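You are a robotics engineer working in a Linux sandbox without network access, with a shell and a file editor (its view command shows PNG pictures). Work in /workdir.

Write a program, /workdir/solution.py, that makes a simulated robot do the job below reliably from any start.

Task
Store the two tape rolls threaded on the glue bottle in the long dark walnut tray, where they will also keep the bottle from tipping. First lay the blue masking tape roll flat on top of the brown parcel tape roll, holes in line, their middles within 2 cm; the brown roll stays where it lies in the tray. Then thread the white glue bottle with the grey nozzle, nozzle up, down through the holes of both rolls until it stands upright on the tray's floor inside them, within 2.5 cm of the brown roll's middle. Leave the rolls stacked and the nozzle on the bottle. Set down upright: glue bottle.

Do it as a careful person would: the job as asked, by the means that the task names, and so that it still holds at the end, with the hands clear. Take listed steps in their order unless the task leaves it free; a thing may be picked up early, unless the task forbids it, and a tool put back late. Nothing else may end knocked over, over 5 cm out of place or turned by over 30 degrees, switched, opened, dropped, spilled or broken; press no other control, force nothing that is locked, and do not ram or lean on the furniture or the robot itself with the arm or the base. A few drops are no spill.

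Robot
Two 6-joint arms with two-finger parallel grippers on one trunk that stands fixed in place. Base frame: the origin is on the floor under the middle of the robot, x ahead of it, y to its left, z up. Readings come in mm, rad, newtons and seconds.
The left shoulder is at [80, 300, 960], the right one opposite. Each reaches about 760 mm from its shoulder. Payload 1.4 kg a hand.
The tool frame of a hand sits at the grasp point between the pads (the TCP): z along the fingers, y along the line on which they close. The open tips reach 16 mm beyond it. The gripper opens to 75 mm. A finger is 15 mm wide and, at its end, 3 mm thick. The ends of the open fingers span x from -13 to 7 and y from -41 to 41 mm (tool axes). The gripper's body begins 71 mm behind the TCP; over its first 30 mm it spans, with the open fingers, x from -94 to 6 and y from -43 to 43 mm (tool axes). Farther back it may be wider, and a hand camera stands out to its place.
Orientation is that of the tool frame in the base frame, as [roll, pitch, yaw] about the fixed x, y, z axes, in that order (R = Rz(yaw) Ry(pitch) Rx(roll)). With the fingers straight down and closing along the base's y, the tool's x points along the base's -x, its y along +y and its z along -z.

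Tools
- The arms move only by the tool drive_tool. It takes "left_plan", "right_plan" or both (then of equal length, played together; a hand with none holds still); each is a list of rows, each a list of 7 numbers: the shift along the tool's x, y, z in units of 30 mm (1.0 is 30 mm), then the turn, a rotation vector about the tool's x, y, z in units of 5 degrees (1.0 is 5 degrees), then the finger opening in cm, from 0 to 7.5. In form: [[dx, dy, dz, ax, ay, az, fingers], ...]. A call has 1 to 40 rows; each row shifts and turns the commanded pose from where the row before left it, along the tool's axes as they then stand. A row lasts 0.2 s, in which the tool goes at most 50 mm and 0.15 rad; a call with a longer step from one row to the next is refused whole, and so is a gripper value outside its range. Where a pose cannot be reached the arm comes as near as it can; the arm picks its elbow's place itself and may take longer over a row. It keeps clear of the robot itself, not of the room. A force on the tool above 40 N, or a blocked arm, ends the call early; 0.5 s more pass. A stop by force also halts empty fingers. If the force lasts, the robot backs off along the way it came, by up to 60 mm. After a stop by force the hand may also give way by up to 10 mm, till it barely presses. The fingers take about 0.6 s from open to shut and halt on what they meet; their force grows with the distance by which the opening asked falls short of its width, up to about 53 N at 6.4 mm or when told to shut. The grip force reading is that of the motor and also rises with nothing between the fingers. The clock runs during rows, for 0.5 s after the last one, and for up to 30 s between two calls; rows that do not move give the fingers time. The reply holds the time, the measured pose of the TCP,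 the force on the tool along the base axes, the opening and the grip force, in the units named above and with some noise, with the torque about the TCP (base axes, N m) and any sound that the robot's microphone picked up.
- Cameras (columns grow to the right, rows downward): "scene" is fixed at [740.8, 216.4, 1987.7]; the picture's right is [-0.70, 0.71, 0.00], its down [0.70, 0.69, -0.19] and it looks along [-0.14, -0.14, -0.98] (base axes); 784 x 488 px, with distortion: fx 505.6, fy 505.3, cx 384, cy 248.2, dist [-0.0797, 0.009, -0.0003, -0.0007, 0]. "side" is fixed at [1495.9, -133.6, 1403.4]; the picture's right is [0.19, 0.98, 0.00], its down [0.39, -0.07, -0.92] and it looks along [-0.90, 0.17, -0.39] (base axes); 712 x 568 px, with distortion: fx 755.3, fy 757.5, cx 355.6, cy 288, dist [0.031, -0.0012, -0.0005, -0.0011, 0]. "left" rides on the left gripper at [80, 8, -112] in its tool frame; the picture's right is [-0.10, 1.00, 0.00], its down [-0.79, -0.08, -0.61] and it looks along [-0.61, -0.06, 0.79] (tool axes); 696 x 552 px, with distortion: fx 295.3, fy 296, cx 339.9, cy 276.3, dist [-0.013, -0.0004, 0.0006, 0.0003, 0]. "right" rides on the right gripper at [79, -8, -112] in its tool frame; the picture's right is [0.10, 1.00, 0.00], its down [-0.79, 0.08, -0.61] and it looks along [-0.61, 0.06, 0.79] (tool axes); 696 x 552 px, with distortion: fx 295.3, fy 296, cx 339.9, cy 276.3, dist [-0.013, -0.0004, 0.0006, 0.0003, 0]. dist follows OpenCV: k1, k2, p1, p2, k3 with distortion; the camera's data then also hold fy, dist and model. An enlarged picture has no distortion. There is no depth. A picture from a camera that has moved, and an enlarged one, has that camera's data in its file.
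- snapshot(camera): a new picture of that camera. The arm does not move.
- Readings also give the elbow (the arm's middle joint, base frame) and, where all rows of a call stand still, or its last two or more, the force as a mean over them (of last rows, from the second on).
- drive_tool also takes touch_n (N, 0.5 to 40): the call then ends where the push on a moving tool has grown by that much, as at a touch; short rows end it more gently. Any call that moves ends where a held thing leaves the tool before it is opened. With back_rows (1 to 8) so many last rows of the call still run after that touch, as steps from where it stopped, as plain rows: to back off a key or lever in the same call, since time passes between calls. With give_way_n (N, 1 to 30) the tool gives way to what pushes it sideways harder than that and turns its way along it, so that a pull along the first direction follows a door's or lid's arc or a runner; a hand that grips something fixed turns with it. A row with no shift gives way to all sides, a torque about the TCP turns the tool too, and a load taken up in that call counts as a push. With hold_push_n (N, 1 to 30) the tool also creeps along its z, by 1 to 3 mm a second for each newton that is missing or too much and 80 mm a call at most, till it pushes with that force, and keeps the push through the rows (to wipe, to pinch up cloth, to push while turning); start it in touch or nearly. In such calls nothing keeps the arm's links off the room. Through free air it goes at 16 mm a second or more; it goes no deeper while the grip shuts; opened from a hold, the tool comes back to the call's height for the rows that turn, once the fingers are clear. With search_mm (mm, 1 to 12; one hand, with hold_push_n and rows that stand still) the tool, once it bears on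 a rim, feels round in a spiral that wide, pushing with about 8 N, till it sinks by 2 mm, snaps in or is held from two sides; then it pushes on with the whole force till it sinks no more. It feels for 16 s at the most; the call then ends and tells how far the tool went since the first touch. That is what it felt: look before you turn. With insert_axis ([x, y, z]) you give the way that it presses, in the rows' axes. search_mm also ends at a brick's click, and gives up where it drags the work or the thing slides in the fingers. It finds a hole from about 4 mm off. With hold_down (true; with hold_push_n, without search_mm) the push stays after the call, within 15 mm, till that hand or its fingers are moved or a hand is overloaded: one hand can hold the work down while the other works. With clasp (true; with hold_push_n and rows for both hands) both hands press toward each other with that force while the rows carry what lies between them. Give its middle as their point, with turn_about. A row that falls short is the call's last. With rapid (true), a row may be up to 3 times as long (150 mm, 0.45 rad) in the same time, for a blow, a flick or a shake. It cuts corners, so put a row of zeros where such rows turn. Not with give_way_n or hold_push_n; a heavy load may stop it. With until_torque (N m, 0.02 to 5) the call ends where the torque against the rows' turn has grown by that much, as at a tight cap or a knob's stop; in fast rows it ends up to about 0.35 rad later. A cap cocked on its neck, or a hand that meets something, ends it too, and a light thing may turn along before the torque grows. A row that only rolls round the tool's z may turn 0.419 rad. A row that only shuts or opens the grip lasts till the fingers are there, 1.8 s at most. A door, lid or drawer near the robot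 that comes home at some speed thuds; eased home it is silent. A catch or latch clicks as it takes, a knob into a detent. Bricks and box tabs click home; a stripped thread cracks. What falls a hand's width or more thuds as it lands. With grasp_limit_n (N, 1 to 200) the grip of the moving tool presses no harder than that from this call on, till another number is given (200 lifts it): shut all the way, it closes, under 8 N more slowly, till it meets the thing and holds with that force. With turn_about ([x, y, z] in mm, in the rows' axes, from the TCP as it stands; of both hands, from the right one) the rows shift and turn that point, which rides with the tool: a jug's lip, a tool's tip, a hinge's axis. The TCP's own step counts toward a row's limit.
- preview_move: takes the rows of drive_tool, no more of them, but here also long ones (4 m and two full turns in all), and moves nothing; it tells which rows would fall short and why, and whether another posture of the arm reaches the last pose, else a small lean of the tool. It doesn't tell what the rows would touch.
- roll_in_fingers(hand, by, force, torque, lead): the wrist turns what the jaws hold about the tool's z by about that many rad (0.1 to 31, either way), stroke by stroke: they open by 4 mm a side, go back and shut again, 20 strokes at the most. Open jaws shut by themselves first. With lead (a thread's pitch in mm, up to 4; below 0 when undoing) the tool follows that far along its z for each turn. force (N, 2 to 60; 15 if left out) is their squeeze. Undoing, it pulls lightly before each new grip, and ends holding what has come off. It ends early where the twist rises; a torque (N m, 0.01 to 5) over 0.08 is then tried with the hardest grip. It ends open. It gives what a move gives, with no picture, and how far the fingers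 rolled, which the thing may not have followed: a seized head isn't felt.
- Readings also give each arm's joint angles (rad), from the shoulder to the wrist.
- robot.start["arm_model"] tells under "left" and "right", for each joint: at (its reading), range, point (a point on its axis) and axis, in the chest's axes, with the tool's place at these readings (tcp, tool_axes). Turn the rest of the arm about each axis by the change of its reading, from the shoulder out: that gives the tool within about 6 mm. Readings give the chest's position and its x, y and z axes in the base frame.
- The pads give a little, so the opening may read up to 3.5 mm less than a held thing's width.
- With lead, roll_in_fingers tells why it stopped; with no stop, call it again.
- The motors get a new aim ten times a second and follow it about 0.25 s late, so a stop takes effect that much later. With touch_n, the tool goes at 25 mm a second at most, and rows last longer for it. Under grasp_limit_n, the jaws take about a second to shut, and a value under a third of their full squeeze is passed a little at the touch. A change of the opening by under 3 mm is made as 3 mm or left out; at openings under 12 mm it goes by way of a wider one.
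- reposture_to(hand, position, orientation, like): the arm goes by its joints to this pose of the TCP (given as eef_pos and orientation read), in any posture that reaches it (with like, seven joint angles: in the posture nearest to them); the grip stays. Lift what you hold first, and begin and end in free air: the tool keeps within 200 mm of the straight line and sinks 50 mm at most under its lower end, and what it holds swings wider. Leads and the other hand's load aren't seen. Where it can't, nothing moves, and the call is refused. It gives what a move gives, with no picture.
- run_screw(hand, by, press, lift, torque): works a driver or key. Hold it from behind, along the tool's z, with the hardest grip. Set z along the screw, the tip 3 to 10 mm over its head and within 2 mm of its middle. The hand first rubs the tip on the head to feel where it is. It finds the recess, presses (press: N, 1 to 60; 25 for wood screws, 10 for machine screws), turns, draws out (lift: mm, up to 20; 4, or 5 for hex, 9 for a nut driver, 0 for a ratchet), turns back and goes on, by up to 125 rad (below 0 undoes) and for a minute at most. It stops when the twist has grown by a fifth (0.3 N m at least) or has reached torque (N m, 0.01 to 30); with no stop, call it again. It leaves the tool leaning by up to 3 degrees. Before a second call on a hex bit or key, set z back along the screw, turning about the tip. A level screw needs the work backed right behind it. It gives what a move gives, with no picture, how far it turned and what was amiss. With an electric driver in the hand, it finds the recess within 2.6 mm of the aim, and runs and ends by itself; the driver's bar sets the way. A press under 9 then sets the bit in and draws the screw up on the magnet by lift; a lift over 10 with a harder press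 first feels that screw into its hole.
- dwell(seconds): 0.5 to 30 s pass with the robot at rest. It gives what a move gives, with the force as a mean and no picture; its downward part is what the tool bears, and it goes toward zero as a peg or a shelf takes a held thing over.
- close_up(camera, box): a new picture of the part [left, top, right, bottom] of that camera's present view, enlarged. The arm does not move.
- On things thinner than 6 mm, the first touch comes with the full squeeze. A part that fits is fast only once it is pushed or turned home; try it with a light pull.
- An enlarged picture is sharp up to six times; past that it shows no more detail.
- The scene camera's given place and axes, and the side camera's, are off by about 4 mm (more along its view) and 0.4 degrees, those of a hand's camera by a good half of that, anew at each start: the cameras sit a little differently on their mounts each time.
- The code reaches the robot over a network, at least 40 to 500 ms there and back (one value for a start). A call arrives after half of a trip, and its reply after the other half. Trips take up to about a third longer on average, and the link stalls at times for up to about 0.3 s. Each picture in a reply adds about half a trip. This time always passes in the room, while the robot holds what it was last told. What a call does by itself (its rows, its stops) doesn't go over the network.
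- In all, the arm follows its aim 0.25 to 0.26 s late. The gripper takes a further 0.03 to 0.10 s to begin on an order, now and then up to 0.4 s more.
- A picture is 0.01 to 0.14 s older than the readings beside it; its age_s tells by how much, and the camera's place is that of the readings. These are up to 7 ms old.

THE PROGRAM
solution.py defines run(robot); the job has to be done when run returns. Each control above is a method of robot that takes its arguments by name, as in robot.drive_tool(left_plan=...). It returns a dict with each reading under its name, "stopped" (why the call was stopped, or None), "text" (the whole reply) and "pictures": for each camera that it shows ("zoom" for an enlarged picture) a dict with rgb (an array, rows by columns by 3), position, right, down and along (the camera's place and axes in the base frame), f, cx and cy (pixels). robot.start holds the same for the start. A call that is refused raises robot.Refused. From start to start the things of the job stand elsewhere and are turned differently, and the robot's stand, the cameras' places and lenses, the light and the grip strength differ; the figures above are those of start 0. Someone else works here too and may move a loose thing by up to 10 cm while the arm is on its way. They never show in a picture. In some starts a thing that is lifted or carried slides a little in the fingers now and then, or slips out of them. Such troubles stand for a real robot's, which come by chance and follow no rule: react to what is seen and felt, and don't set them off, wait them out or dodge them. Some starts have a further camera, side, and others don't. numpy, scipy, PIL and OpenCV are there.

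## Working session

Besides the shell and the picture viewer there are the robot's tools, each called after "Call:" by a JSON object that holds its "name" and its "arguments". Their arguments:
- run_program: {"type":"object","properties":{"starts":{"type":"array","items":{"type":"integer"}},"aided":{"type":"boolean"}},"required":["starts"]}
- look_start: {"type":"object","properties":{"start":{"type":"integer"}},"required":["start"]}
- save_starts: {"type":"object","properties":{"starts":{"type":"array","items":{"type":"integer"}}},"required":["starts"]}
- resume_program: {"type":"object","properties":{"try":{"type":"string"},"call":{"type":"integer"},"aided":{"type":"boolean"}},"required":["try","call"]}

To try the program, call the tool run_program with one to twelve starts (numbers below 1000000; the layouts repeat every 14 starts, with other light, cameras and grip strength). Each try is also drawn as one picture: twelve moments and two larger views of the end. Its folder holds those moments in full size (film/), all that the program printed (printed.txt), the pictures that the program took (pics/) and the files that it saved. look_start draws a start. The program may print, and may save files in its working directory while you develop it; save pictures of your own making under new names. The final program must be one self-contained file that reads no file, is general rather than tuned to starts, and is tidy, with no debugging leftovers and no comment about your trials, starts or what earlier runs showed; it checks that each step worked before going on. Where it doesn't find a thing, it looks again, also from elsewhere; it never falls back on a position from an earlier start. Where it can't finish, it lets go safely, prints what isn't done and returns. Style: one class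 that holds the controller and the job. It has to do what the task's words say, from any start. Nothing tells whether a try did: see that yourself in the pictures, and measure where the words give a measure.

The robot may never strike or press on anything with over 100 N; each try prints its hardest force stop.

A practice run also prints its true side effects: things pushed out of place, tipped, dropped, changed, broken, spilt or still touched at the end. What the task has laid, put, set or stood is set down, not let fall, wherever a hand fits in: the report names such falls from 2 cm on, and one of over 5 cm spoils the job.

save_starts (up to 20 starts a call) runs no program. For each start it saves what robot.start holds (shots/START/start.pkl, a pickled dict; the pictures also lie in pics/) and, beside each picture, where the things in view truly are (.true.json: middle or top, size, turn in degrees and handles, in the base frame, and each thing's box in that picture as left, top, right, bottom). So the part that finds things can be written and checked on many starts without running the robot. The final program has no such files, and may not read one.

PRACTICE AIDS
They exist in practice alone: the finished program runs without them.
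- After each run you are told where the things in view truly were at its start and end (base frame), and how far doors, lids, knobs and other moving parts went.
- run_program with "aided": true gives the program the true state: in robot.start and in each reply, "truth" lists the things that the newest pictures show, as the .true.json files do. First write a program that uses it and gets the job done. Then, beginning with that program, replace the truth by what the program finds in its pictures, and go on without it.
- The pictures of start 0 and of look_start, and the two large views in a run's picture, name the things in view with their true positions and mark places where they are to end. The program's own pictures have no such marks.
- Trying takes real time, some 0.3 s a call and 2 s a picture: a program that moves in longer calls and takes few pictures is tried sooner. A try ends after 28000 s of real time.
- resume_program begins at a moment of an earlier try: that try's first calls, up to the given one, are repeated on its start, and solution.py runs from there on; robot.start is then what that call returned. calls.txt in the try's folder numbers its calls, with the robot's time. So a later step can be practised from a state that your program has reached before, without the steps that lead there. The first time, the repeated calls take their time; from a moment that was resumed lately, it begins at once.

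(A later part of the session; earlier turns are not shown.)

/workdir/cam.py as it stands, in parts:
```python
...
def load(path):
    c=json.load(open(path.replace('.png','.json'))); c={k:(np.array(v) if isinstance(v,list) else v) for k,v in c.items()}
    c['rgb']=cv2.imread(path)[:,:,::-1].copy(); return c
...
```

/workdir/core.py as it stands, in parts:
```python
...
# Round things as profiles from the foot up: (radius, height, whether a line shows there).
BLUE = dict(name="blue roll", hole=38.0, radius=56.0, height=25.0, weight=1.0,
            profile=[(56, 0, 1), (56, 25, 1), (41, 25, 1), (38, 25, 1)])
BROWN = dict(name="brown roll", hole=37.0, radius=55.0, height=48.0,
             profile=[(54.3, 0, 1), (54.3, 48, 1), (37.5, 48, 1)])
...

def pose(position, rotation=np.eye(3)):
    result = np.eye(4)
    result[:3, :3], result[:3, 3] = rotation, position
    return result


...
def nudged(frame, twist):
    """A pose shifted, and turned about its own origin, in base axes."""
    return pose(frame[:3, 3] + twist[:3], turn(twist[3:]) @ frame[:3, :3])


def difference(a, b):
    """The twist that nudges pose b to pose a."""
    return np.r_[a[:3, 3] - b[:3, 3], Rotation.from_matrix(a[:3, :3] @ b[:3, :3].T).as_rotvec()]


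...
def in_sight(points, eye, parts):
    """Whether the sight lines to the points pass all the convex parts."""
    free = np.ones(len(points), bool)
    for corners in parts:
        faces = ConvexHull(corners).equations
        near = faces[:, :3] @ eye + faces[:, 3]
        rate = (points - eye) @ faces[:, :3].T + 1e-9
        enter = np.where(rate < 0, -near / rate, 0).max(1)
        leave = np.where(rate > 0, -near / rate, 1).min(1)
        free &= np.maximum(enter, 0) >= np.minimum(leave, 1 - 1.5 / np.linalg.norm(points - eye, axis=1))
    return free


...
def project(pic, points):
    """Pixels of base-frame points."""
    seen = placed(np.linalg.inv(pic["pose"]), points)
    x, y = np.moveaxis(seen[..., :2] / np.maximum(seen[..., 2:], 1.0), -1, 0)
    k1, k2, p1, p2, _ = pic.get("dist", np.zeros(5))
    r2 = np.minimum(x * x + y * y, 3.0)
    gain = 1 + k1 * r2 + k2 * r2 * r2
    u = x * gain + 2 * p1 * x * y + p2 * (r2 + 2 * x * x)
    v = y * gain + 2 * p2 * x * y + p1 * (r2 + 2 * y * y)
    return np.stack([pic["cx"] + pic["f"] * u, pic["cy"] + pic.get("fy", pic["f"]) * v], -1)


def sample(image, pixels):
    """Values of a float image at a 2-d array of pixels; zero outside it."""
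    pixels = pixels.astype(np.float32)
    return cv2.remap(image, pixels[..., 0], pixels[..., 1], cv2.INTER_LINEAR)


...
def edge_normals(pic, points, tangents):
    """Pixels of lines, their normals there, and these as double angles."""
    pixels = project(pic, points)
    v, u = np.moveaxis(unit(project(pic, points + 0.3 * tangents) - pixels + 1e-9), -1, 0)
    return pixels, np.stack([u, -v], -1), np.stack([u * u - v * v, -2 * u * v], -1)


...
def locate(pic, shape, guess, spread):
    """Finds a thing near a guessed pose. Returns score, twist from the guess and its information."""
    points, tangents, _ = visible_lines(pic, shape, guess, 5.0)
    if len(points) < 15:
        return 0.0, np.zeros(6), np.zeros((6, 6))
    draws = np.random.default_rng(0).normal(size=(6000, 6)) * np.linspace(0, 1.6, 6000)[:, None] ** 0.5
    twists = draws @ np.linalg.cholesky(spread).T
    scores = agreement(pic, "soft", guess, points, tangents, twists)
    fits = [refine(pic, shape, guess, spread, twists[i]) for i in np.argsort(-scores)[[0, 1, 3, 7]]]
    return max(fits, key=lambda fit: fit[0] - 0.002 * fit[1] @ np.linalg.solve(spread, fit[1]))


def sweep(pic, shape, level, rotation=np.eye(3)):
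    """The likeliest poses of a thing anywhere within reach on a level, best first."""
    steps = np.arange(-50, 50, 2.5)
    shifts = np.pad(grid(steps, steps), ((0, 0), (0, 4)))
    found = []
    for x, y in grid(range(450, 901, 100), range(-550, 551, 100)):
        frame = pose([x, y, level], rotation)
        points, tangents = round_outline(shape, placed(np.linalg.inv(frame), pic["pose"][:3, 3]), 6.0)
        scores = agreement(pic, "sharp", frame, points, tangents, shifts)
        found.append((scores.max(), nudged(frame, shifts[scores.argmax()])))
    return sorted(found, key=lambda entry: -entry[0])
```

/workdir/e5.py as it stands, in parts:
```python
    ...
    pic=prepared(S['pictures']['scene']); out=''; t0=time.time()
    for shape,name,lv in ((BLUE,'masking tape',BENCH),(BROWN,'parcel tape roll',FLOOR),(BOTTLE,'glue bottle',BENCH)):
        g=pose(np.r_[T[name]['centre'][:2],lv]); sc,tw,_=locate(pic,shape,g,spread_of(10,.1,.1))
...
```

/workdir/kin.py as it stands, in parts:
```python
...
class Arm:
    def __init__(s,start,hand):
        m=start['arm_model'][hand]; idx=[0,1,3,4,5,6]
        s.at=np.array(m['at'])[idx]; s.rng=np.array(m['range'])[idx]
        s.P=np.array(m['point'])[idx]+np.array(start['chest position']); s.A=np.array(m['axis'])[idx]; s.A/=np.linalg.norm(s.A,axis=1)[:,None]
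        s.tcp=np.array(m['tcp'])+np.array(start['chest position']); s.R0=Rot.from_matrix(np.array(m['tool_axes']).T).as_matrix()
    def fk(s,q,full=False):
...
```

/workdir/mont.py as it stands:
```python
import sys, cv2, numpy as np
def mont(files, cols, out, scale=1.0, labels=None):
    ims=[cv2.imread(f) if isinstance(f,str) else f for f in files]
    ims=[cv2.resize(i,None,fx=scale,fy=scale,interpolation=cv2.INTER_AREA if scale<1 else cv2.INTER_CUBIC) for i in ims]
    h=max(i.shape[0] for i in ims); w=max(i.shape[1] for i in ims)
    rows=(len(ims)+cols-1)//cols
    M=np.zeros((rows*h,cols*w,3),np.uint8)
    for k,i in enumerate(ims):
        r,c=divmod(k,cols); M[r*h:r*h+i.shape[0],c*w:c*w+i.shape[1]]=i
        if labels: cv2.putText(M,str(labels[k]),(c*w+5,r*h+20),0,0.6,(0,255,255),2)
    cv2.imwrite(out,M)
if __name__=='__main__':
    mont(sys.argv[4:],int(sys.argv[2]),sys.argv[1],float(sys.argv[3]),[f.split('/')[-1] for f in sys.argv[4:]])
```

```bash
cd /workdir && cat > sol.py <<'E'
"""Stacks the blue tape roll on the brown one in the tray and threads the glue bottle through both.

Things are found by laying their outlines on the edges in a picture. The overhead camera tells where they
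are; the same outlines in a hand's camera tell how far that hand truly lies from its readings.
Lengths are in mm, poses are 4 x 4 matrices in the base frame, and a thing's origin is the middle of its foot.
"""
import itertools

import cv2
import numpy as np
from scipy.spatial import ConvexHull
from scipy.spatial.transform import Rotation

UP = np.array([0.0, 0.0, 1.0])
BENCH = 860.0
FLOOR = BENCH + 6.0

# Round things have a profile from the foot up: (radius, height, whether a line shows there).
# Their face is a ring (radius, height) whose tone counts by the weights (blue, bright).
BLUE = dict(name="blue roll", hole=38.0, radius=56.0, height=25.0, weight=1.0, centre=12.5, width=18.5,
            face=(48, 25), tone=(0.5, 0.0), sure=0.5,
            profile=[(56, 0, 1), (56, 25, 1), (41, 25, 1), (38, 25, 1)])
BROWN = dict(name="brown roll", hole=37.0, radius=55.0, height=48.0,
             face=(46, 48), tone=(-0.5, 0.0), sure=0.45,
             profile=[(54.3, 0, 1), (54.3, 48, 1), (37.5, 48, 1)])
BOTTLE = dict(name="glue bottle", hole=-1.0, radius=27.0, height=176.0, weight=2.8, centre=65.0, width=51.0,
              face=(21, 126), tone=(-0.5, 0.15), sure=0.35,
              profile=[(23.5, 0.3, 1), (27, 3.5, 0), (27, 25.7, 1), (27, 95.3, 1), (27, 111, 0), (22, 125.5, 0),
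                       (12.5, 133.5, 0), (12.5, 135, 0), (14.5, 135, 1), (14.5, 151, 1), (6.8, 151.8, 1),
                       (6.5, 156, 0), (2.1, 176, 1)])
# The tray's walls as spans in x, y and z.
TRAY = dict(name="tray", tone=(0.0, -0.5), sure=0.45,
            walls=[((-245, 245), (84.5, 100), (6, 70)), ((-245, -229.5), (-84.5, 84.5), (6, 70)),
                   ((229.5, 245), (-84.5, 84.5), (6, 70)), ((-245, 245), (-100, -84.5), (6, 97))])

HANDS = ("left", "right")
JOINTS = [0, 1, 3, 4, 5, 6]
FRICTION = np.array([4, 13, 9, 7, 5, 5]) * 1e-3             # rad by which a joint stops short of its aim
STIFFNESS = np.array([80, 80, 80, 12, 12, 12]) * 1e3        # N mm / rad
JOINT_DOUBT = np.radians([0.6, 0.6, 0.6, 2.5, 2.5, 2.5])    # how far the joints may lie from their readings
SHIFT_DOUBT = np.array([11.0, 11.0, 7.0])                   # and the arm from where the overhead camera has it


# ---------------------------------------------------------------- geometry

def unit(v):
    return v / np.linalg.norm(v, axis=-1, keepdims=True)


def grid(*axes):
    return np.array(list(itertools.product(*axes)), float)


def ring(radius, height, count=24):
    a = np.arange(count) * 2 * np.pi / count
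    return np.c_[radius * np.cos(a), radius * np.sin(a), np.full(count, height)]


def turn(rotvec):
    return Rotation.from_rotvec(rotvec).as_matrix()


def pose(position, rotation=np.eye(3)):
    result = np.zeros(np.broadcast_shapes(np.shape(position)[:-1], rotation.shape[:-2]) + (4, 4))
    result[..., :3, :3], result[..., :3, 3], result[..., 3, 3] = rotation, position, 1.0
    return result


def standing(foot, axis=UP):
    """The pose of a round thing from its foot and its axis."""
    pivot = np.cross(UP, axis)
    return pose(foot, turn(pivot * np.arccos(np.clip(axis[2], -1, 1)) / (np.linalg.norm(pivot) + 1e-12)))


def pointing(heading, tilt):
    """The rotation of a tool that points along a heading, tilted up from straight down (degrees)."""
    return Rotation.from_euler("ZY", [heading, 180 - tilt], degrees=True).as_matrix()


def placed(frame, points):
    return points @ np.swapaxes(frame[..., :3, :3], -1, -2) + (frame[:, None, :3, 3] if frame.ndim > 2 else frame[:3, 3])


def shifted(frame, shift):
    return pose(shift) @ frame


def nudged(frame, twist):
    """A pose shifted, and turned about its own origin, in base axes."""
    return pose(frame[:3, 3] + twist[..., :3], turn(twist[..., 3:]) @ frame[:3, :3])


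def difference(a, b):
    """The twist that nudges pose b to pose a."""
    spin = Rotation.from_matrix(a[..., :3, :3] @ np.swapaxes(b[..., :3, :3], -1, -2)).as_rotvec()
    return np.concatenate([a[..., :3, 3] - b[..., :3, 3], spin], -1)


def apart(a, b):
    """The level distance between two poses."""
    return np.linalg.norm(a[:2, 3] - b[:2, 3])


def lean_of(frame):
    return np.degrees(np.arccos(np.clip(frame[2, 2], -1, 1)))


def spread_of(shift, rise=0.05, lean=0.02, yaw=0.02):
    """The covariance of a twist from its deviations in mm and degrees."""
    return np.diag(np.r_[shift, shift, rise, np.radians([lean, lean, yaw])] ** 2)


def holding(grasp, frame, headings, lean=0.0):
    """Tool poses that hold a thing at a pose, by the fingers' headings about its axis (degrees).

    The grasp is the thing's pose in the tool; a lean tips the thing back toward the wrist.
    """
    axis = grasp[:3, 2]
    ahead = unit(UP - axis[2] * axis)
    level = np.array([ahead, np.cross(axis, ahead), axis])
    angles = np.stack(np.broadcast_arrays(headings, -np.asarray(lean)), -1)
    spins = pose(np.zeros(3), Rotation.from_euler("ZY", angles, degrees=True).as_matrix())
    return standing(frame[:3, 3], frame[:3, 2]) @ spins @ pose(-level @ grasp[:3, 3], level)


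def grasps_of(shape):
    """The ways to hold a thing, each with the opening that goes round it and a cost for being less secure."""
    if shape is BLUE:
        tools = [(pose([0, 47 * side, 20], pointing(0, tilt)), 44, 0.0)
                 for tilt, side in grid((25, 35, 40, 45, 50, 54), (-1, 1))]
    else:
        tools = [(pose(height * UP + depth * pointing(0, tilt)[:, 2], pointing(0, tilt)), 68, 0.015 * (height - 94))
                 for tilt, depth, height in grid((55, 65, 70, 75, 80, 84), (0, 15, 24, 31), (94, 100, 106))]
    return [(np.linalg.inv(tool), opening, cost) for tool, opening, cost in tools]


def hand_parts(opening, lens):
    """Corners of the convex parts of a hand in its tool frame, fingers first and camera last."""
    plate = np.array([(7, 0, 16), (-8, 0, 16), (-62, 0, -38), (-92, 0, -48), (-92, 0, -71), (10, 0, -71),
                      (7, 3.5, 16), (-8, 3.5, 16), (10, 22, -60), (10, 22, -71), (-92, 12, -52), (-92, 12, -71)])
    camera = placed(lens, grid((-12, 12), (-12, 12), (-26, -2)))
    return [(plate + [0, opening / 2, 0]) * [1, -1, 1],
            plate + [0, opening / 2, 0],
            grid((-94, 6), (-46, 46), (-90, -68)),
            np.vstack([ring(30, z, 8) for z in (-197, -90)]) - [44, 0, 0],
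            np.vstack([ring(30, x, 8)[:, ::-1] for x in (-140, -70)]) - [0, 0, 167],
            grid((-15, 80), camera[:, 1].mean() + np.array([-6, 6]), (-128, -116)),
            camera]


def skin(parts):
    """Points along the edges of convex parts."""
    points = []
    for corners in parts:
        edges = {tuple(sorted(pair)) for face in ConvexHull(corners).simplices
                 for pair in itertools.combinations(face, 2)}
        points += [np.linspace(corners[a], corners[b], 6) for a, b in sorted(edges)]
    points = np.vstack(points)
    return points[np.unique(np.round(points / 7), axis=0, return_index=True)[1]]


def distance_to(shape, frame, points):
    """The distance of points from a thing, below zero inside it."""
    local = placed(np.linalg.inv(frame), points)
    if shape is TRAY:
        beyond = [np.abs(local - np.mean(spans, 1)) - np.ptp(spans, axis=1) / 2 for spans in shape["walls"]]
    else:
        radius, height = np.hypot(local[..., 0], local[..., 1]), local[..., 2]
        beyond = [np.stack([np.maximum(radius - shape["radius"], shape["hole"] - radius),
                            np.maximum(-height, height - shape["height"])], -1)]
    return np.min([np.linalg.norm(np.maximum(b, 0), axis=-1) + np.minimum(b.max(-1), 0) for b in beyond], 0)


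# ---------------------------------------------------------------- arms

def arm_model(start, hand):
    given = start["arm_model"][hand]
    chest = pose(start["chest position"], np.array(start["chest axes"]).T)
    at, limits, points, axes = (np.array(given[key], float)[JOINTS] for key in ("at", "range", "point", "axis"))
    links = np.diff(points[1:4], axis=0)
    limits[2, 0] = at[2] - np.arccos(unit(links[0]) @ unit(links[1])) + 0.08    # the elbow stays on its bent side
    tool = pose(given["tcp"], Rotation.from_matrix(np.array(given["tool_axes"]).T).as_matrix())
    return dict(at=at, limits=limits, points=placed(chest, points), axes=unit(axes) @ chest[:3, :3].T,
                tool=chest @ tool, reach=np.linalg.norm(links, axis=1).sum())


def chain(model, q):
    """The tool's pose, its Jacobian and the joints' places at joint angles."""
    rotation, shift = np.broadcast_to(np.eye(3), q.shape[:-1] + (3, 3)), 0.0
    points, axes = [], []
    for point, axis, angle in zip(model["points"], model["axes"], (q - model["at"]).T):
        points.append(rotation @ point + shift)
        axes.append(rotation @ axis)
        rotation = rotation @ turn(np.multiply.outer(angle, axis))
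        shift = points[-1] - rotation @ point
    tool = pose(shift, rotation) @ model["tool"]
    points, axes = np.stack(points, -2), np.stack(axes, -2)
    columns = np.concatenate([np.cross(axes, tool[..., None, :3, 3] - points), axes], -1)
    return tool, np.swapaxes(columns, -1, -2), points


def solve(model, tools, q):
    """Joint angles for tool poses, from a first guess, and by how much they miss."""
    scale = np.array([1, 1, 1, 200, 200, 200])
    q = np.broadcast_to(q, tools.shape[:-2] + (6,))
    for _ in range(30):
        reached, jacobian, _ = chain(model, q)
        miss = difference(tools, reached) * scale
        if np.abs(miss).max() < 0.02:
            break
        rows = np.swapaxes(jacobian, -1, -2) * scale
        step = np.linalg.solve(rows @ np.swapaxes(rows, -1, -2) + 30 * np.eye(6), rows @ miss[..., None])[..., 0]
        q = np.clip(q + step / np.maximum(1, np.abs(step).max(-1, keepdims=True) / 0.4), *model["limits"].T)
    return q, np.linalg.norm(miss, axis=-1)


# ---------------------------------------------------------------- outlines

def in_sight(points, eye, parts):
    """Whether the sight lines to the points pass all the convex parts."""
    free = np.ones(len(points), bool)
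    end = 1 - 1.5 / np.linalg.norm(points - eye, axis=1)
    for corners in parts:
        faces = ConvexHull(corners).equations
        rate = (points - eye) @ faces[:, :3].T + 1e-9
        crossing = -(faces[:, :3] @ eye + faces[:, 3]) / rate
        enter, leave = np.where(rate < 0, crossing, 0).max(1), np.where(rate > 0, crossing, 1).min(1)
        free &= np.maximum(enter, 0) >= np.minimum(leave, end)
    return free


def hidden_by(shape, points, eye):
    """Whether a thing hides the points from the eye, all in its own frame."""
    if shape is TRAY:
        return ~in_sight(points, eye, [grid(*spans) for spans in shape["walls"]])
    r, z, _ = np.array(shape["profile"], float).T
    way = points[:, None] + unit(eye - points)[:, None] * np.geomspace(2, 220, 48)[:, None]
    radius = np.hypot(way[..., 0], way[..., 1])
    wall = np.interp(way[..., 2], z + 1e-3 * np.arange(len(z)), r, left=0, right=0)
    return ((radius < wall - 0.4) & (radius > shape["hole"] + 0.6)).any(1)


def round_lines(shape, eye, spacing):
    r, z, marked = np.array(shape["profile"], float).T
    far, bearing = np.hypot(eye[0], eye[1]), np.arctan2(eye[1], eye[0])
    dr, dz = np.diff(r), np.diff(z)
    for i in range(len(r)):
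        out = ring(1, 0, max(8, int(2 * np.pi * r[i] / spacing)))
        if not marked[i]:
            facing = [dz[k] * (out @ eye - r[i]) > dr[k] * (eye[2] - z[i]) for k in (i - 1, i)]
            out = out[facing[0] != facing[1]]
        yield r[i] * out + z[i] * UP, np.cross(UP, out)
    for i in np.flatnonzero(dz > 1.5):
        grazing = (r[i] + dr[i] / dz[i] * (eye[2] - z[i])) / max(far, 1e-6)
        if abs(grazing) < 1:
            count = int(np.ceil(np.hypot(dr[i], dz[i] * far / np.linalg.norm(eye)) / spacing))
            share = (np.arange(count)[:, None] + 0.5) / count
            for a in bearing + np.arccos(grazing) * np.array([-1, 1]):
                out = np.array([np.cos(a), np.sin(a), 0])
                along = dr[i] * out + dz[i] * UP
                yield r[i] * out + z[i] * UP + share * along, np.tile(unit(along), (count, 1))


def tray_lines(shape, spacing):
    for spans in shape["walls"]:
        axes, long = list(spans), int(np.ptp(spans[1]) > np.ptp(spans[0]))
        axes[long] = np.arange(spans[long][0] + 10, spans[long][1] - 10, 3 * spacing)
        points = grid(*axes)
        yield points, np.tile(np.eye(3)[long], (len(points), 1))


def outline(pic, shape, frame, spacing):
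    """Points and tangents, in a thing's frame, of the lines that it turns to a camera."""
    eye = placed(np.linalg.inv(frame), pic["pose"][:3, 3])
    lines = tray_lines(shape, spacing) if shape is TRAY else round_lines(shape, eye, spacing)
    points, tangents = map(np.vstack, zip(*lines))
    free = ~hidden_by(shape, points, eye)
    return points[free], tangents[free]


def face_of(shape):
    """Points on the part of a thing that has a telling tone."""
    if shape is TRAY:
        return np.vstack([grid(*(np.linspace(*span, 22)[1:-1] if np.ptp(span) > 20 else [np.mean(span)]
                                 for span in spans[:2]), spans[2][1:]) for spans in shape["walls"]])
    return ring(*shape["face"])


# ---------------------------------------------------------------- pictures

def camera_pose(pic):
    return pose(pic["position"], np.array([pic["right"], pic["down"], pic["along"]]).T)


def project(pic, points):
    """Pixels of base-frame points."""
    seen = placed(np.linalg.inv(pic["pose"]), points)
    x, y = np.moveaxis(seen[..., :2] / np.maximum(seen[..., 2:], 1.0), -1, 0)
    k1, k2, p1, p2, _ = pic.get("dist", np.zeros(5))
    r2 = np.minimum(x * x + y * y, 3.0)
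    gain = 1 + k1 * r2 + k2 * r2 * r2
    u = x * gain + 2 * p1 * x * y + p2 * (r2 + 2 * x * x)
    v = y * gain + 2 * p2 * x * y + p1 * (r2 + 2 * y * y)
    return np.stack([pic["cx"] + pic["f"] * u, pic["cy"] + pic.get("fy", pic["f"]) * v], -1)


def sample(image, pixels):
    """Values of a float image at a 2-d array of pixels; zero outside it."""
    pixels = pixels.astype(np.float32)
    return cv2.remap(image, pixels[..., 0], pixels[..., 1], cv2.INTER_LINEAR)


def prepared(pic, correction=np.eye(4), parts=(), things=()):
    """A picture with its camera's pose, what may block its view, its tones and its edges (as double angles)."""
    rgb = pic["rgb"].astype(np.float32)
    image = cv2.GaussianBlur(np.log(rgb + 20), (0, 0), 0.8)
    gx, gy = cv2.Scharr(image, -1, 1, 0) / 32, cv2.Scharr(image, -1, 0, 1) / 32
    edges = np.dstack([(gx * gx - gy * gy).sum(2), 2 * (gx * gy).sum(2)])
    directions = edges / ((gx * gx + gy * gy).sum(2) + 0.03 ** 2)[..., None]
    blue, warm, bright = rgb[..., 2], rgb[..., :2].mean(2), image.mean(2)
    tones = np.dstack([np.clip(((blue - warm) / (blue + warm + 15) - 0.1) / 0.2, 0, 1), bright - np.median(bright)])
    return dict(pic, pose=correction @ camera_pose(pic), parts=parts, things=things, edges=edges, tones=tones,
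                sharp=cv2.GaussianBlur(directions, (0, 0), 0.8), soft=cv2.GaussianBlur(directions, (0, 0), 2.0))


def visible(pic, shape, points):
    """Whether points of a thing lie in a picture with nothing known in front of them."""
    eye, pixels = pic["pose"][:3, 3], project(pic, points)
    free = ((pixels > 3) & (pixels < np.array(pic["rgb"].shape[1::-1]) - 4)).all(1)
    free &= in_sight(points, eye, pic["parts"])
    for other, frame in pic["things"]:
        if other is not shape:
            inverse = np.linalg.inv(frame)
            free &= ~hidden_by(other, placed(inverse, points), placed(inverse, eye))
    return free


def visible_outline(pic, shape, frame, spacing):
    """The part of an outline that shows in a picture, or None if that is too little to go by."""
    points, tangents = outline(pic, shape, frame, spacing)
    free = visible(pic, shape, placed(frame, points))
    return (points[free], tangents[free]) if free.mean() > (0.08 if shape is TRAY else 0.25) else None


def edge_normals(pic, frame, points, tangents):
    """Pixels of lines, their normals there, and these as double angles."""
    pixels = project(pic, placed(frame, points))
    v, u = unit(project(pic, placed(frame, points + 0.3 * tangents)) - pixels + 1e-9).T
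    return pixels, np.c_[u, -v], np.c_[u * u - v * v, -2 * u * v]


def agreement(pic, field, frames, points, wanted):
    """For each pose, the mean product of a field of the picture at a thing's points with what is wanted there."""
    return np.concatenate([(sample(pic[field], project(pic, placed(part, points))) * wanted).sum(-1).mean(-1)
                           for part in np.array_split(frames, len(frames) // 2000 + 1)])


def refine(pic, shape, guess, spread, twist):
    """Draws a thing's outline onto the picture's edges. Returns score, twist from the guess and its information."""
    prior = np.linalg.inv(spread)
    for reach in (6, 4, 4, 3, 2, 2):
        frame = nudged(guess, twist)
        lines = visible_outline(pic, shape, frame, 3.0)
        if lines is None:
            return 0.0, twist, np.zeros((6, 6))
        pixels, normal, wanted = edge_normals(pic, frame, *lines)
        offsets = np.arange(-reach, reach + 0.01, 0.25)
        across = sample(pic["edges"], pixels[:, None] + offsets[:, None] * normal[:, None])
        strength = np.sqrt(np.maximum((across * wanted[:, None]).sum(-1), 0))
        peaks = (strength >= np.roll(strength, 1, 1)) & (strength > np.roll(strength, -1, 1))
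        peaks[:, [0, -1]] = False
        merit = peaks * strength / (strength + 0.06) * np.exp(-(offsets / reach) ** 2)
        weight, gap = merit.max(1), offsets[merit.argmax(1)]
        slope = 1e4 * ((project(pic, placed(nudged(frame, 1e-4 * np.eye(6)), lines[0])) - pixels) * normal).sum(2).T
        change = np.zeros(6)
        for _ in range(5):
            trust = 0.25 * weight / (1 + ((gap - slope @ change) / (0.3 * reach)) ** 2) ** 2
            information = slope.T @ (slope * trust[:, None])
            change = np.linalg.solve(information + prior, slope.T @ (trust * gap) - prior @ twist)
        twist = twist + change
    return agreement(pic, "sharp", nudged(guess, twist[None]), lines[0], wanted)[0], twist, information


def locate(pic, shape, guess, spread):
    """Finds a thing near a guessed pose. Returns score, twist from the guess and its information."""
    lines = visible_outline(pic, shape, guess, 5.0)
    if lines is None:
        return 0.0, np.zeros(6), np.zeros((6, 6))
    draws = np.random.default_rng(0).normal(size=(6000, 6)) * np.linspace(0, 2, 6000)[:, None] ** 0.5
    twists = draws @ np.linalg.cholesky(spread).T
    scores = agreement(pic, "soft", nudged(guess, twists), lines[0], edge_normals(pic, guess, *lines)[2])
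    fits = [refine(pic, shape, guess, spread, twists[i]) for i in np.argsort(-scores)[[0, 1, 3, 7]]]
    return max(fits, key=lambda fit: fit[0] - 0.002 * fit[1] @ np.linalg.solve(spread, fit[1]))


def sweep(pic, shape, frames, shifts):
    """Slides a thing about from each of some poses. Returns the best pose from each, the likeliest first."""
    found, face = [], face_of(shape)
    for frame in frames:
        lines = outline(pic, shape, frame, 6.0)
        trials = frame @ pose(shifts) if shape is TRAY else shifted(frame, shifts)
        scores = (agreement(pic, "sharp", trials, lines[0], edge_normals(pic, frame, *lines)[2])
                  + agreement(pic, "tones", trials, face, shape["tone"]))
        found.append((scores.max(), trials[scores.argmax()]))
    return sorted(found, key=lambda entry: -entry[0])

E
cat > e6.py <<'E'
from sol import *
import pickle,json,time
np.set_printoptions(precision=1,suppress=True,linewidth=200)
st=np.arange(-50,50,2.5)
for s in range(20):
    S=pickle.load(open(f'shots/{s}/start.pkl','rb')); T={t['name']:t for t in json.load(open(f'shots/{s}/pics/000_scene.true.json'))['things']}
    pic=prepared(S['pictures']['scene']); out=''; t0=time.time(); known=[]
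    for shape,name,lv in ((BLUE,'masking tape',BENCH),(BROWN,'parcel tape roll',FLOOR),(BOTTLE,'glue bottle',BENCH)):
        F=sweep(pic,shape,pose(grid(range(450,901,100),range(-550,551,100),[lv])),grid(st,st,[0])); c=np.array(T[name]['centre'])[:2]
        F=[f for f in F if all(apart(f[1],k)>70 for k in known)]
        d=[np.linalg.norm(f[1][:2,3]-c) for f in F]; i=int(np.argmax(np.array(d)<20)); w=[f for f,dd in zip(F,d) if dd>30][0]
        out+=' | %d %.2f/%.2f'%(i if d[i]<20 else -1,F[i][0],w[0]); known.append(F[i][1])
    brown=known[1]
    F=sweep(pic,TRAY,pose(brown[:3,3]-6*UP,turn(np.radians(np.arange(0,360,2))[:,None]*UP)),grid(np.arange(-175,176,5),np.arange(-30,31,5),[0]))
    g=F[0][1]; sc,tw,_=locate(pic,TRAY,g,spread_of(2,.1,.1,.7)); g=nudged(g,tw)
    out+=' | tray %.2f/%.2f %.2f'%(F[0][0],[f for f in F if f[1][0,0]<0][0][0],sc)+str((g[:2,3]-brown[:2,3]).round(1))+'%.1f'%np.degrees(np.arctan2(g[1,0],g[0,0]))
    print(s,out,'%.1fs'%(time.time()-t0))
E
python3 e6.py
```

```text
0  | 0 1.21/0.84 | 0 0.87/0.28 | 0 0.49/0.43 | tray 1.14/1.09 0.78[116.2  16.5]-0.1 7.0s
1  | 0 1.43/0.80 | 0 0.83/0.27 | 0 0.76/0.31 | tray 0.68/0.64 0.65[116.4  -1.7]0.0 5.7s
2  | 0 1.42/0.80 | 0 0.80/0.36 | 0 0.41/0.27 | tray 1.23/1.17 0.67[110.7  15. ]-0.3 6.0s
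3  | 0 1.43/0.79 | 0 0.81/0.32 | 0 0.82/0.35 | tray 0.74/0.74 0.60[108.   -1.4]179.9 6.0s
4  | 0 1.43/0.77 | 0 0.84/0.30 | 0 0.76/0.31 | tray 0.81/0.64 0.66[109.5  -0.3]0.1 6.0s
5  | 0 1.37/0.79 | 0 0.82/0.30 | 0 0.75/0.28 | tray 0.78/0.67 0.70[109.5  -1. ]-0.2 6.2s
6  | 0 1.44/0.84 | 0 0.86/0.33 | 0 0.61/0.31 | tray 0.87/0.82 0.67[109.8  13.2]-0.2 6.3s
7  | 0 1.43/0.83 | 0 0.85/0.36 | 0 0.68/0.34 | tray 0.88/0.78 0.64[109.3  15.8]0.1 6.1s
8  | 0 1.03/0.82 | 0 0.82/0.33 | 0 0.57/0.28 | tray 1.04/1.01 0.68[85.1 14. ]-0.2 6.2s
9  | 0 1.44/0.86 | 0 0.85/0.31 | 0 0.46/0.35 | tray 1.16/1.13 0.74[115.4  15.2]0.2 6.3s
10  | 0 1.44/0.81 | 0 0.82/0.32 | 0 0.83/0.35 | tray 0.80/0.78 0.71[115.5  -1.9]-0.0 6.7s
11  | 0 1.42/0.80 | 0 0.80/0.32 | 0 0.50/0.36 | tray 0.82/0.77 0.62[115.6  24.2]0.0 6.6s
12  | 0 1.42/0.80 | 0 0.80/0.39 | 0 0.58/0.32 | tray 0.82/0.79 0.63[110.1  16.6]0.9 6.6s
13  | 0 1.17/0.81 | 0 0.84/0.30 | 0 0.67/0.28 | tray 0.75/0.63 0.62[90.8  0.2]-0.0 6.7s
14  | 0 1.42/0.78 | 0 0.81/0.27 | 0 0.74/0.25 | tray 0.84/0.70 0.67[114.5   0.4]0.1 6.5s
15  | 0 1.43/0.82 | 0 0.84/0.31 | 0 0.59/0.32 | tray 0.81/0.77 0.69[86.3 -0.5]0.2 6.5s
16  | 0 1.43/0.82 | 0 0.84/0.34 | 0 0.79/0.31 | tray 0.87/0.87 0.65[114.1   9.6]-179.6 6.6s
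17  | 0 1.43/0.81 | 0 0.80/0.31 | 0 0.75/0.31 | tray 0.84/0.72 0.78[110.1   0.1]-0.1 6.9s
18  | 0 1.44/0.83 | 0 0.85/0.29 | 0 0.70/0.31 | tray 0.88/0.83 0.75[116.   -0.5]0.2 6.7s
19  | 0 1.17/0.84 | 0 0.85/0.34 | 0 0.59/0.33 | tray 0.88/0.82 0.74[100.2  17.1]0.5 6.8s
```

```bash
cd /workdir && python3 - <<'E'
s=open('sol.py').read()
a=s.index('def face_of'); b=s.index('# ---------------------------------------------------------------- pictures')
s=s[:a].rstrip()+'\n\n\n'+s[b:]
s=s.replace('''TRAY = dict(name="tray", tone=(0.0, -0.5), sure=0.45,''','''TRAY = dict(name="tray", sure=0.45,''').replace('(6, 70)','(0, 70)').replace('(6, 97)','(0, 97)')
s=s.replace('''        points = grid(*axes)
''','''        points = grid(*axes)
        inner = np.abs(points[:, 1 - long]) == np.abs(spans[1 - long]).min()
        points[inner, 2] = np.maximum(points[inner, 2], FLOOR - BENCH)
''')
a=s.index('    found, face = [], face_of'); 
s=s[:a]+'''    found = []
    for frame in frames:
        lines = outline(pic, shape, frame, 6.0)
        trials = frame @ pose(shifts) if shape is TRAY else shifted(frame, shifts)
        scores = agreement(pic, "sharp", trials, lines[0], edge_normals(pic, frame, *lines)[2])
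        if "face" in shape:
            scores += agreement(pic, "tones", trials, ring(*shape["face"]), shape["tone"])
        found.append((scores.max(), trials[scores.argmax()]))
    return sorted(found, key=lambda entry: -entry[0])

'''
open('sol.py','w').write(s)
E
cat > solution.py <<'E'
import numpy as np,pickle
def run(robot):
    T={t['name']:t for t in robot.start['truth']}
    out=[]
    c=robot.start['pictures']['scene']
    for name,dz,w0 in (('parcel tape roll',14,185),):
            d=np.array(T[name]['centre'])+[0,0,dz]-c['position']; z=d@c['along']
            u=c['cx']+c['f']*(d@c['right'])/z; v=c['cy']+c['f']*(d@c['down'])/z; w=c['f']*w0/z
            r=robot.close_up(camera='scene',box=[max(0,u-w*1.6),max(0,v-w),min(784,u+w*1.6),min(488,v+w)]); out.append(r['pictures']['zoom'])
    print(list(r))
    pickle.dump((T,out),open('z.pkl','wb'))
E
cat > e7.py <<'E'
from sol import *
import pickle,json,time
np.set_printoptions(precision=1,suppress=True,linewidth=200)
for r in (0,8,2,11):
    log,_=pickle.load(open(f'runs/005_start{r}/log.pkl','rb'))
    l=log[0]; z=dict(l['scene']); k=0.69
    z['rgb']=cv2.resize(z['rgb'],None,fx=k,fy=k,interpolation=cv2.INTER_AREA); z['f']*=k; z['cx']=(z['cx']+.5)*k-.5; z['cy']=(z['cy']+.5)*k-.5
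    for zz in (l['scene'],z):
      pic=prepared(zz); b=pose(np.array(l['truth']['parcel tape roll']['centre'])-24*UP); b=nudged(b,locate(pic,BROWN,b,spread_of(6))[1]); out=''
      for flip in (0,np.pi):
        for off in ((100,0),(115,15),(85,0),(100,15),(100,-15),(115,0)):
            g=pose(b[:3,3]+[*off,-6],turn(flip*UP)); sc,tw,_=locate(pic,TRAY,g,spread_of(2,.05,.02,.5)); out+=' %.2f'%sc
        g=pose(b[:3,3]+[115,15,-6],turn(flip*UP)); sc,tw,_=locate(pic,TRAY,g,spread_of(12,.05,.02,.7)); out+=' -> %.2f %s |'%(sc,nudged(g,tw)[:2,3]-b[:2,3])
      print(r,out)
E
python3 e7.py
```

```text
0  0.81 0.52 0.77 0.57 0.45 0.75 -> 0.81 [99.7 -0.4] | 0.63 0.48 0.57 0.52 0.55 0.57 -> 0.63 [99.7  0. ] |
0  0.83 0.62 0.79 0.65 0.44 0.79 -> 0.83 [100.1  -0.6] | 0.66 0.57 0.61 0.60 0.55 0.62 -> 0.60 [99.9 15.8] |
8  0.70 0.57 0.68 0.65 0.36 0.62 -> 0.64 [113.4  -0.5] | 0.62 0.53 0.60 0.61 0.33 0.54 -> 0.62 [101.1  10.9] |
8  0.73 0.62 0.72 0.72 0.26 0.65 -> 0.72 [100.6  14.8] | 0.65 0.60 0.62 0.69 0.35 0.55 -> 0.62 [112.7  11.9] |
2  0.72 0.51 0.66 0.61 0.38 0.61 -> 0.72 [101.9  -0. ] | 0.62 0.49 0.56 0.56 0.54 0.50 -> 0.56 [101.9  16.9] |
2  0.80 0.60 0.74 0.72 0.41 0.71 -> 0.79 [102.1  -0.3] | 0.66 0.55 0.60 0.64 0.47 0.56 -> 0.63 [102.1  17. ] |
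11  0.76 0.54 0.63 0.65 0.48 0.63 -> 0.76 [100.   -0.3] | 0.70 0.55 0.54 0.69 0.53 0.59 -> 0.71 [100.    4.7] |
11  0.81 0.59 0.67 0.70 0.49 0.68 -> 0.81 [100.1  -0.1] | 0.75 0.53 0.61 0.66 0.56 0.63 -> 0.75 [100.    4.9] |
```

```bash
cd /workdir && python3 - <<'E'
s=open('sol.py').read()
s=s.replace('tone=(0.5, 0.0)','tone=(0.5, 0, 0)').replace('tone=(-0.5, 0.0)','tone=(-0.5, 0, 0)').replace('tone=(-0.5, 0.15)','tone=(-0.5, 0.15, 0)')
s=s.replace('(blue, bright).','(blue, bright, red).')
s=s.replace('TRAY = dict(name="tray", sure','TRAY = dict(name="tray", tone=(0, 0, 1.0), sure')
s=s.replace('''    tones = np.dstack([np.clip(((blue - warm) / (blue + warm + 15) - 0.1) / 0.2, 0, 1), bright - np.median(bright)])
''','''    red = image[..., 0] - image[..., 1]
    tones = np.dstack([np.clip(((blue - warm) / (blue + warm + 15) - 0.1) / 0.2, 0, 1), bright - np.median(bright),
                       np.clip((red - np.median(red)) / 0.1, 0, 1)])
''')
s=s.replace('''        scores = agreement(pic, "sharp", trials, lines[0], edge_normals(pic, frame, *lines)[2])
        if "face" in shape:
            scores += agreement(pic, "tones", trials, ring(*shape["face"]), shape["tone"])
''','''        scores = (agreement(pic, "sharp", trials, lines[0], edge_normals(pic, frame, *lines)[2])
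                  + agreement(pic, "tones", trials, face, shape["tone"]))
''').replace("    found = []\n    for frame in frames:","    found, face = [], face_of(shape)\n    for frame in frames:")
s=s.replace('''# ---------------------------------------------------------------- pictures''','''def face_of(shape):
    """Points of a thing that show its telling tone."""
    if shape is TRAY:
        cores = [[(low + 3, high - 3) for low, high in spans] for spans in shape["walls"]]
        return np.vstack([points for points, _ in tray_lines(cores, 15.0)])
    return ring(*shape["face"])


# ---------------------------------------------------------------- pictures''')
s=s.replace('''def tray_lines(shape, spacing):
    for spans in shape["walls"]:''','''def tray_lines(walls, spacing):
    for spans in walls:''').replace('tray_lines(shape, spacing) if','tray_lines(shape["walls"], spacing) if')
open('sol.py','w').write(s)
E
cat > e6.py <<'E'
from sol import *
import pickle,json,time
from mont import mont
np.set_printoptions(precision=1,suppress=True,linewidth=200)
ims=[]
for s in range(20):
    S=pickle.load(open(f'shots/{s}/start.pkl','rb')); T={t['name']:t for t in json.load(open(f'shots/{s}/pics/000_scene.true.json'))['things']}
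    pic=prepared(S['pictures']['scene']); out=''; t0=time.time()
    b=pose(np.array(T['parcel tape roll']['centre'])-24*UP); brown=nudged(b,locate(pic,BROWN,b,spread_of(9))[1])
    F=sweep(pic,TRAY,pose(brown[:3,3]-6*UP,turn(np.radians(np.arange(0,360,3))[:,None]*UP)),grid(np.arange(-175,176,6),np.arange(-30,31,6),[0]))
    for g in (F[0][1],nudged(F[0][1],np.r_[0,0,0,np.pi*UP])):
        st=np.arange(-20,20.1,2)
        F2=sweep(pic,TRAY,nudged(g,grid([0],[0],[0],[0],[0],np.radians(np.arange(-2,2.1,.5)))),grid(st,st,[0])); g=F2[0][1]
        F3=sweep(pic,TRAY,[g],np.array([p for p in grid(st,st,[0]) if np.abs(p).max()>8]))
        out+=' | tray %.2f/%.2f '%(F2[0][0],F3[0][0])+str((g[:2,3]-brown[:2,3]).round(1))+'%.1f'%np.degrees(np.arctan2(g[1,0],g[0,0]))
    print(s,out,'%.1fs'%(time.time()-t0))
    if s in (0,2,8,16): ims.append(cv2.cvtColor((pic['tones'][...,2]*255).astype(np.uint8),cv2.COLOR_GRAY2BGR))
mont(ims,2,'view/a.png',.7)
E
python3 e6.py
```

```text
0  | tray 1.74/1.68 [101.   0.]0.0 | tray 1.63/1.55 [101.   0.]179.5 1.9s
1  | tray 1.67/1.59 [101.   0.]0.0 | tray 1.54/1.45 [99.  2.]180.0 1.9s
2  | tray 1.69/1.58 [101.   0.]-0.5 | tray 1.64/1.51 [99. -2.]179.5 2.0s
3  | tray 1.71/1.64 [101.   0.]0.0 | tray 1.59/1.50 [99.  0.]179.5 2.0s
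4  | tray 1.69/1.60 [99.  0.]0.0 | tray 1.46/1.38 [99.  2.]180.0 2.0s
5  | tray 1.57/1.50 [99.  0.]0.0 | tray 1.42/1.33 [99.  2.]180.0 2.0s
6  | tray 1.71/1.63 [99.  0.]0.0 | tray 1.59/1.59 [101.   0.]180.0 2.0s
7  | tray 1.70/1.59 [101.   0.]0.0 | tray 1.58/1.46 [101.  -2.]180.0 2.0s
8  | tray 1.75/1.66 [99.  0.]0.0 | tray 1.72/1.62 [99. -2.]180.0 2.0s
9  | tray 1.75/1.68 [101.   0.]0.0 | tray 1.77/1.68 [101.  -2.]180.0 1.9s
10  | tray 1.72/1.66 [99.  0.]0.0 | tray 1.58/1.48 [99.  0.]180.0 1.9s
11  | tray 1.71/1.59 [99.  0.]0.0 | tray 1.60/1.55 [99.  6.]180.0 1.9s
12  | tray 1.70/1.59 [99. -0.]0.5 | tray 1.60/1.55 [98.9  6. ]-179.5 1.9s
13  | tray 1.68/1.58 [101.   0.]0.0 | tray 1.51/1.46 [101.   2.]-179.5 2.1s
14  | tray 1.67/1.59 [101.   0.]0.0 | tray 1.47/1.41 [99.  2.]180.0 2.0s
15  | tray 1.73/1.62 [101.   0.]0.5 | tray 1.63/1.53 [101.   0.]180.0 2.1s
16  | tray 1.63/1.58 [103.   0.]0.5 | tray 1.56/1.49 [100.9   8. ]-179.5 2.0s
17  | tray 1.58/1.50 [99.  0.]0.0 | tray 1.48/1.38 [99.  0.]180.0 2.0s
18  | tray 1.71/1.61 [101.   0.]0.0 | tray 1.56/1.49 [101.   0.]180.0 2.0s
19  | tray 1.76/1.66 [101.   0.]0.5 | tray 1.70/1.64 [99. -2.]-179.5 2.0s
```

View /workdir/view/a.png

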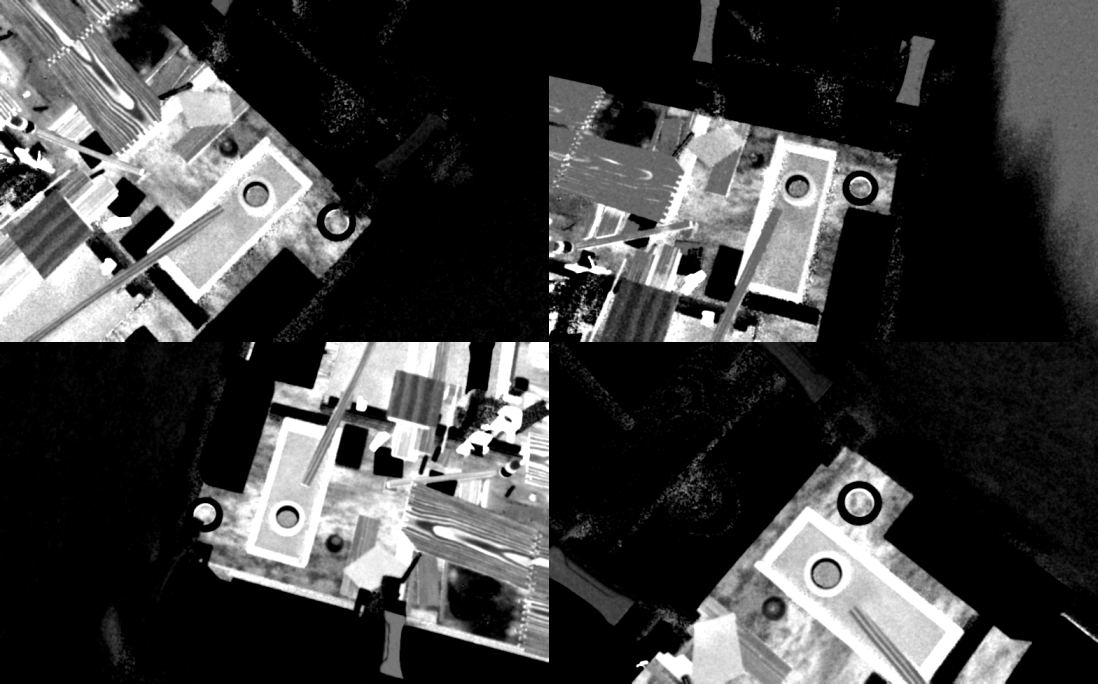

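```bash
cd /workdir && sed -i 's|np.clip((red - np.median(red)) / 0.1, 0, 1)|np.clip((red - np.median(red)) / 0.25, 0, 1)|; s|tone=(0, 0, 1.0)|tone=(0, 0, 2.5)|' sol.py && python3 e6.py | cut -c1-90 | awk '{print $1,$4,$5,$6,$7,$10,$11,$12,$13}' | head -20; cat > e8.py <<'E'
from sol import *
import pickle,json,time
from mont import mont
np.set_printoptions(precision=1,suppress=True,linewidth=200)
ims=[]
for s in range(20):
    S=pickle.load(open(f'shots/{s}/start.pkl','rb')); T={t['name']:t for t in json.load(open(f'shots/{s}/pics/000_scene.true.json'))['things']}
    c=np.r_[T['walnut tray']['centre'][:2],860]; out=''
    for cam in ('left','right','side'):
        pic=prepared(S['pictures'][cam])
        for flip in (0,np.pi):
            g=pose(c,turn(flip*UP)); G=np.eye(6); G[:3,3:]=np.cross(np.eye(3),c-pic['pose'][:3,3]).T
            sp=G@(spread_of(10,10,2.5,2.5) if cam!='side' else spread_of(8,5,.4,.4))@G.T
            sc,tw,_=locate(pic,TRAY,g,sp); out+=' %.2f'%sc
        out+=' |'
        if s in (0,9) : ims.append(pic['rgb'][:,:,::-1])
    print(s,out)
mont(ims,3,'view/a.png',.6)
E
python3 e8.py
```

```text
0 1.94/1.87 [101. 0.]0.0 | [101. -2.]180.0 1.9s 
1 2.07/1.98 [101. 0.]0.0 | [101. 2.]180.0 1.9s 
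2 1.80/1.70 [101. 0.]-0.5 | [101. -2.]179.5 1.9s 
3 2.07/1.98 [101. 0.]0.0 | [101. 0.]180.0 2.0s 
4 2.10/1.99 [101. 0.]0.0 | [99. 2.]180.0 2.0s 
5 1.95/1.86 [99. 0.]0.0 | [99. 2.]180.0 2.0s 
6 2.02/1.91 [99. 0.]0.0 | [101. 0.]180.0 1.9s 
7 1.86/1.76 [101. 0.]0.0 | [101. 0.]180.0 1.9s 
8 2.05/1.94 [99. 0.]0.0 | [99. -2.]180.0 1.9s 
9 2.00/1.91 [101. 0.]0.0 | [101. -2.]180.0 1.9s 
10 2.07/1.98 [99. 0.]0.0 | [99. 2.]180.0 2.0s 
11 1.90/1.78 [99. 0.]0.0 | [99. 4.]-179.5 2.1s 
12 1.89/1.79 [99. 2.]0.5 | [98.9 6. ]-179.5 2.2s
13 2.10/1.99 [101. 0.]0.0 | [101. 2.]-179.5 2.2s 
14 2.10/2.00 [101. 0.]0.0 | [99. 2.]180.0 2.1s 
15 2.09/1.99 [101. 0.]0.5 | [101. 0.]180.0 2.0s 
16 1.93/1.86 [101. 0.]0.5 | [101. 0.]180.0 2.0s 
17 1.95/1.84 [99. 0.]0.0 | [99. 0.]180.0 1.9s 
18 2.06/1.95 [101. 0.]0.0 | [101. 0.]180.0 1.9s 
19 2.10/1.98 [101. 0.]0.5 | [101. 0.]-179.5 1.9s 
0  0.42 0.38 | 0.26 0.26 | 0.73 0.51 |
1  0.53 0.42 | 0.55 0.33 | 0.73 0.40 |
2  0.52 0.36 | 0.49 0.32 | 0.62 0.33 |
3  0.54 0.46 | 0.63 0.52 | 0.76 0.62 |
4  0.51 0.36 | 0.46 0.36 | 0.73 0.48 |
5  0.63 0.60 | 0.61 0.52 | 0.68 0.54 |
6  0.52 0.45 | 0.65 0.50 | 0.75 0.55 |
7  0.55 0.44 | 0.78 0.65 | 0.73 0.54 |
8  0.51 0.43 | 0.40 0.45 | 0.63 0.44 |
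9  0.49 0.38 | 0.43 0.32 | 0.70 0.41 |
10  0.39 0.29 | 0.54 0.28 | 0.61 0.34 |
11  0.56 0.66 | 0.59 0.37 | 0.71 0.38 |
12  0.42 0.32 | 0.57 0.29 | 0.59 0.38 |
13  0.72 0.63 | 0.47 0.31 | 0.60 0.37 |
14  0.43 0.38 | 0.42 0.28 | 0.64 0.38 |
15  0.51 0.48 | 0.48 0.35 | 0.78 0.52 |
16  0.43 0.41 | 0.48 0.26 | 0.73 0.59 |
17  0.64 0.57 | 0.55 0.44 | 0.75 0.48 |
18  0.42 0.35 | 0.45 0.37 | 0.60 0.37 |
19  0.44 0.39 | 0.62 0.36 | 0.72 0.56 |
```

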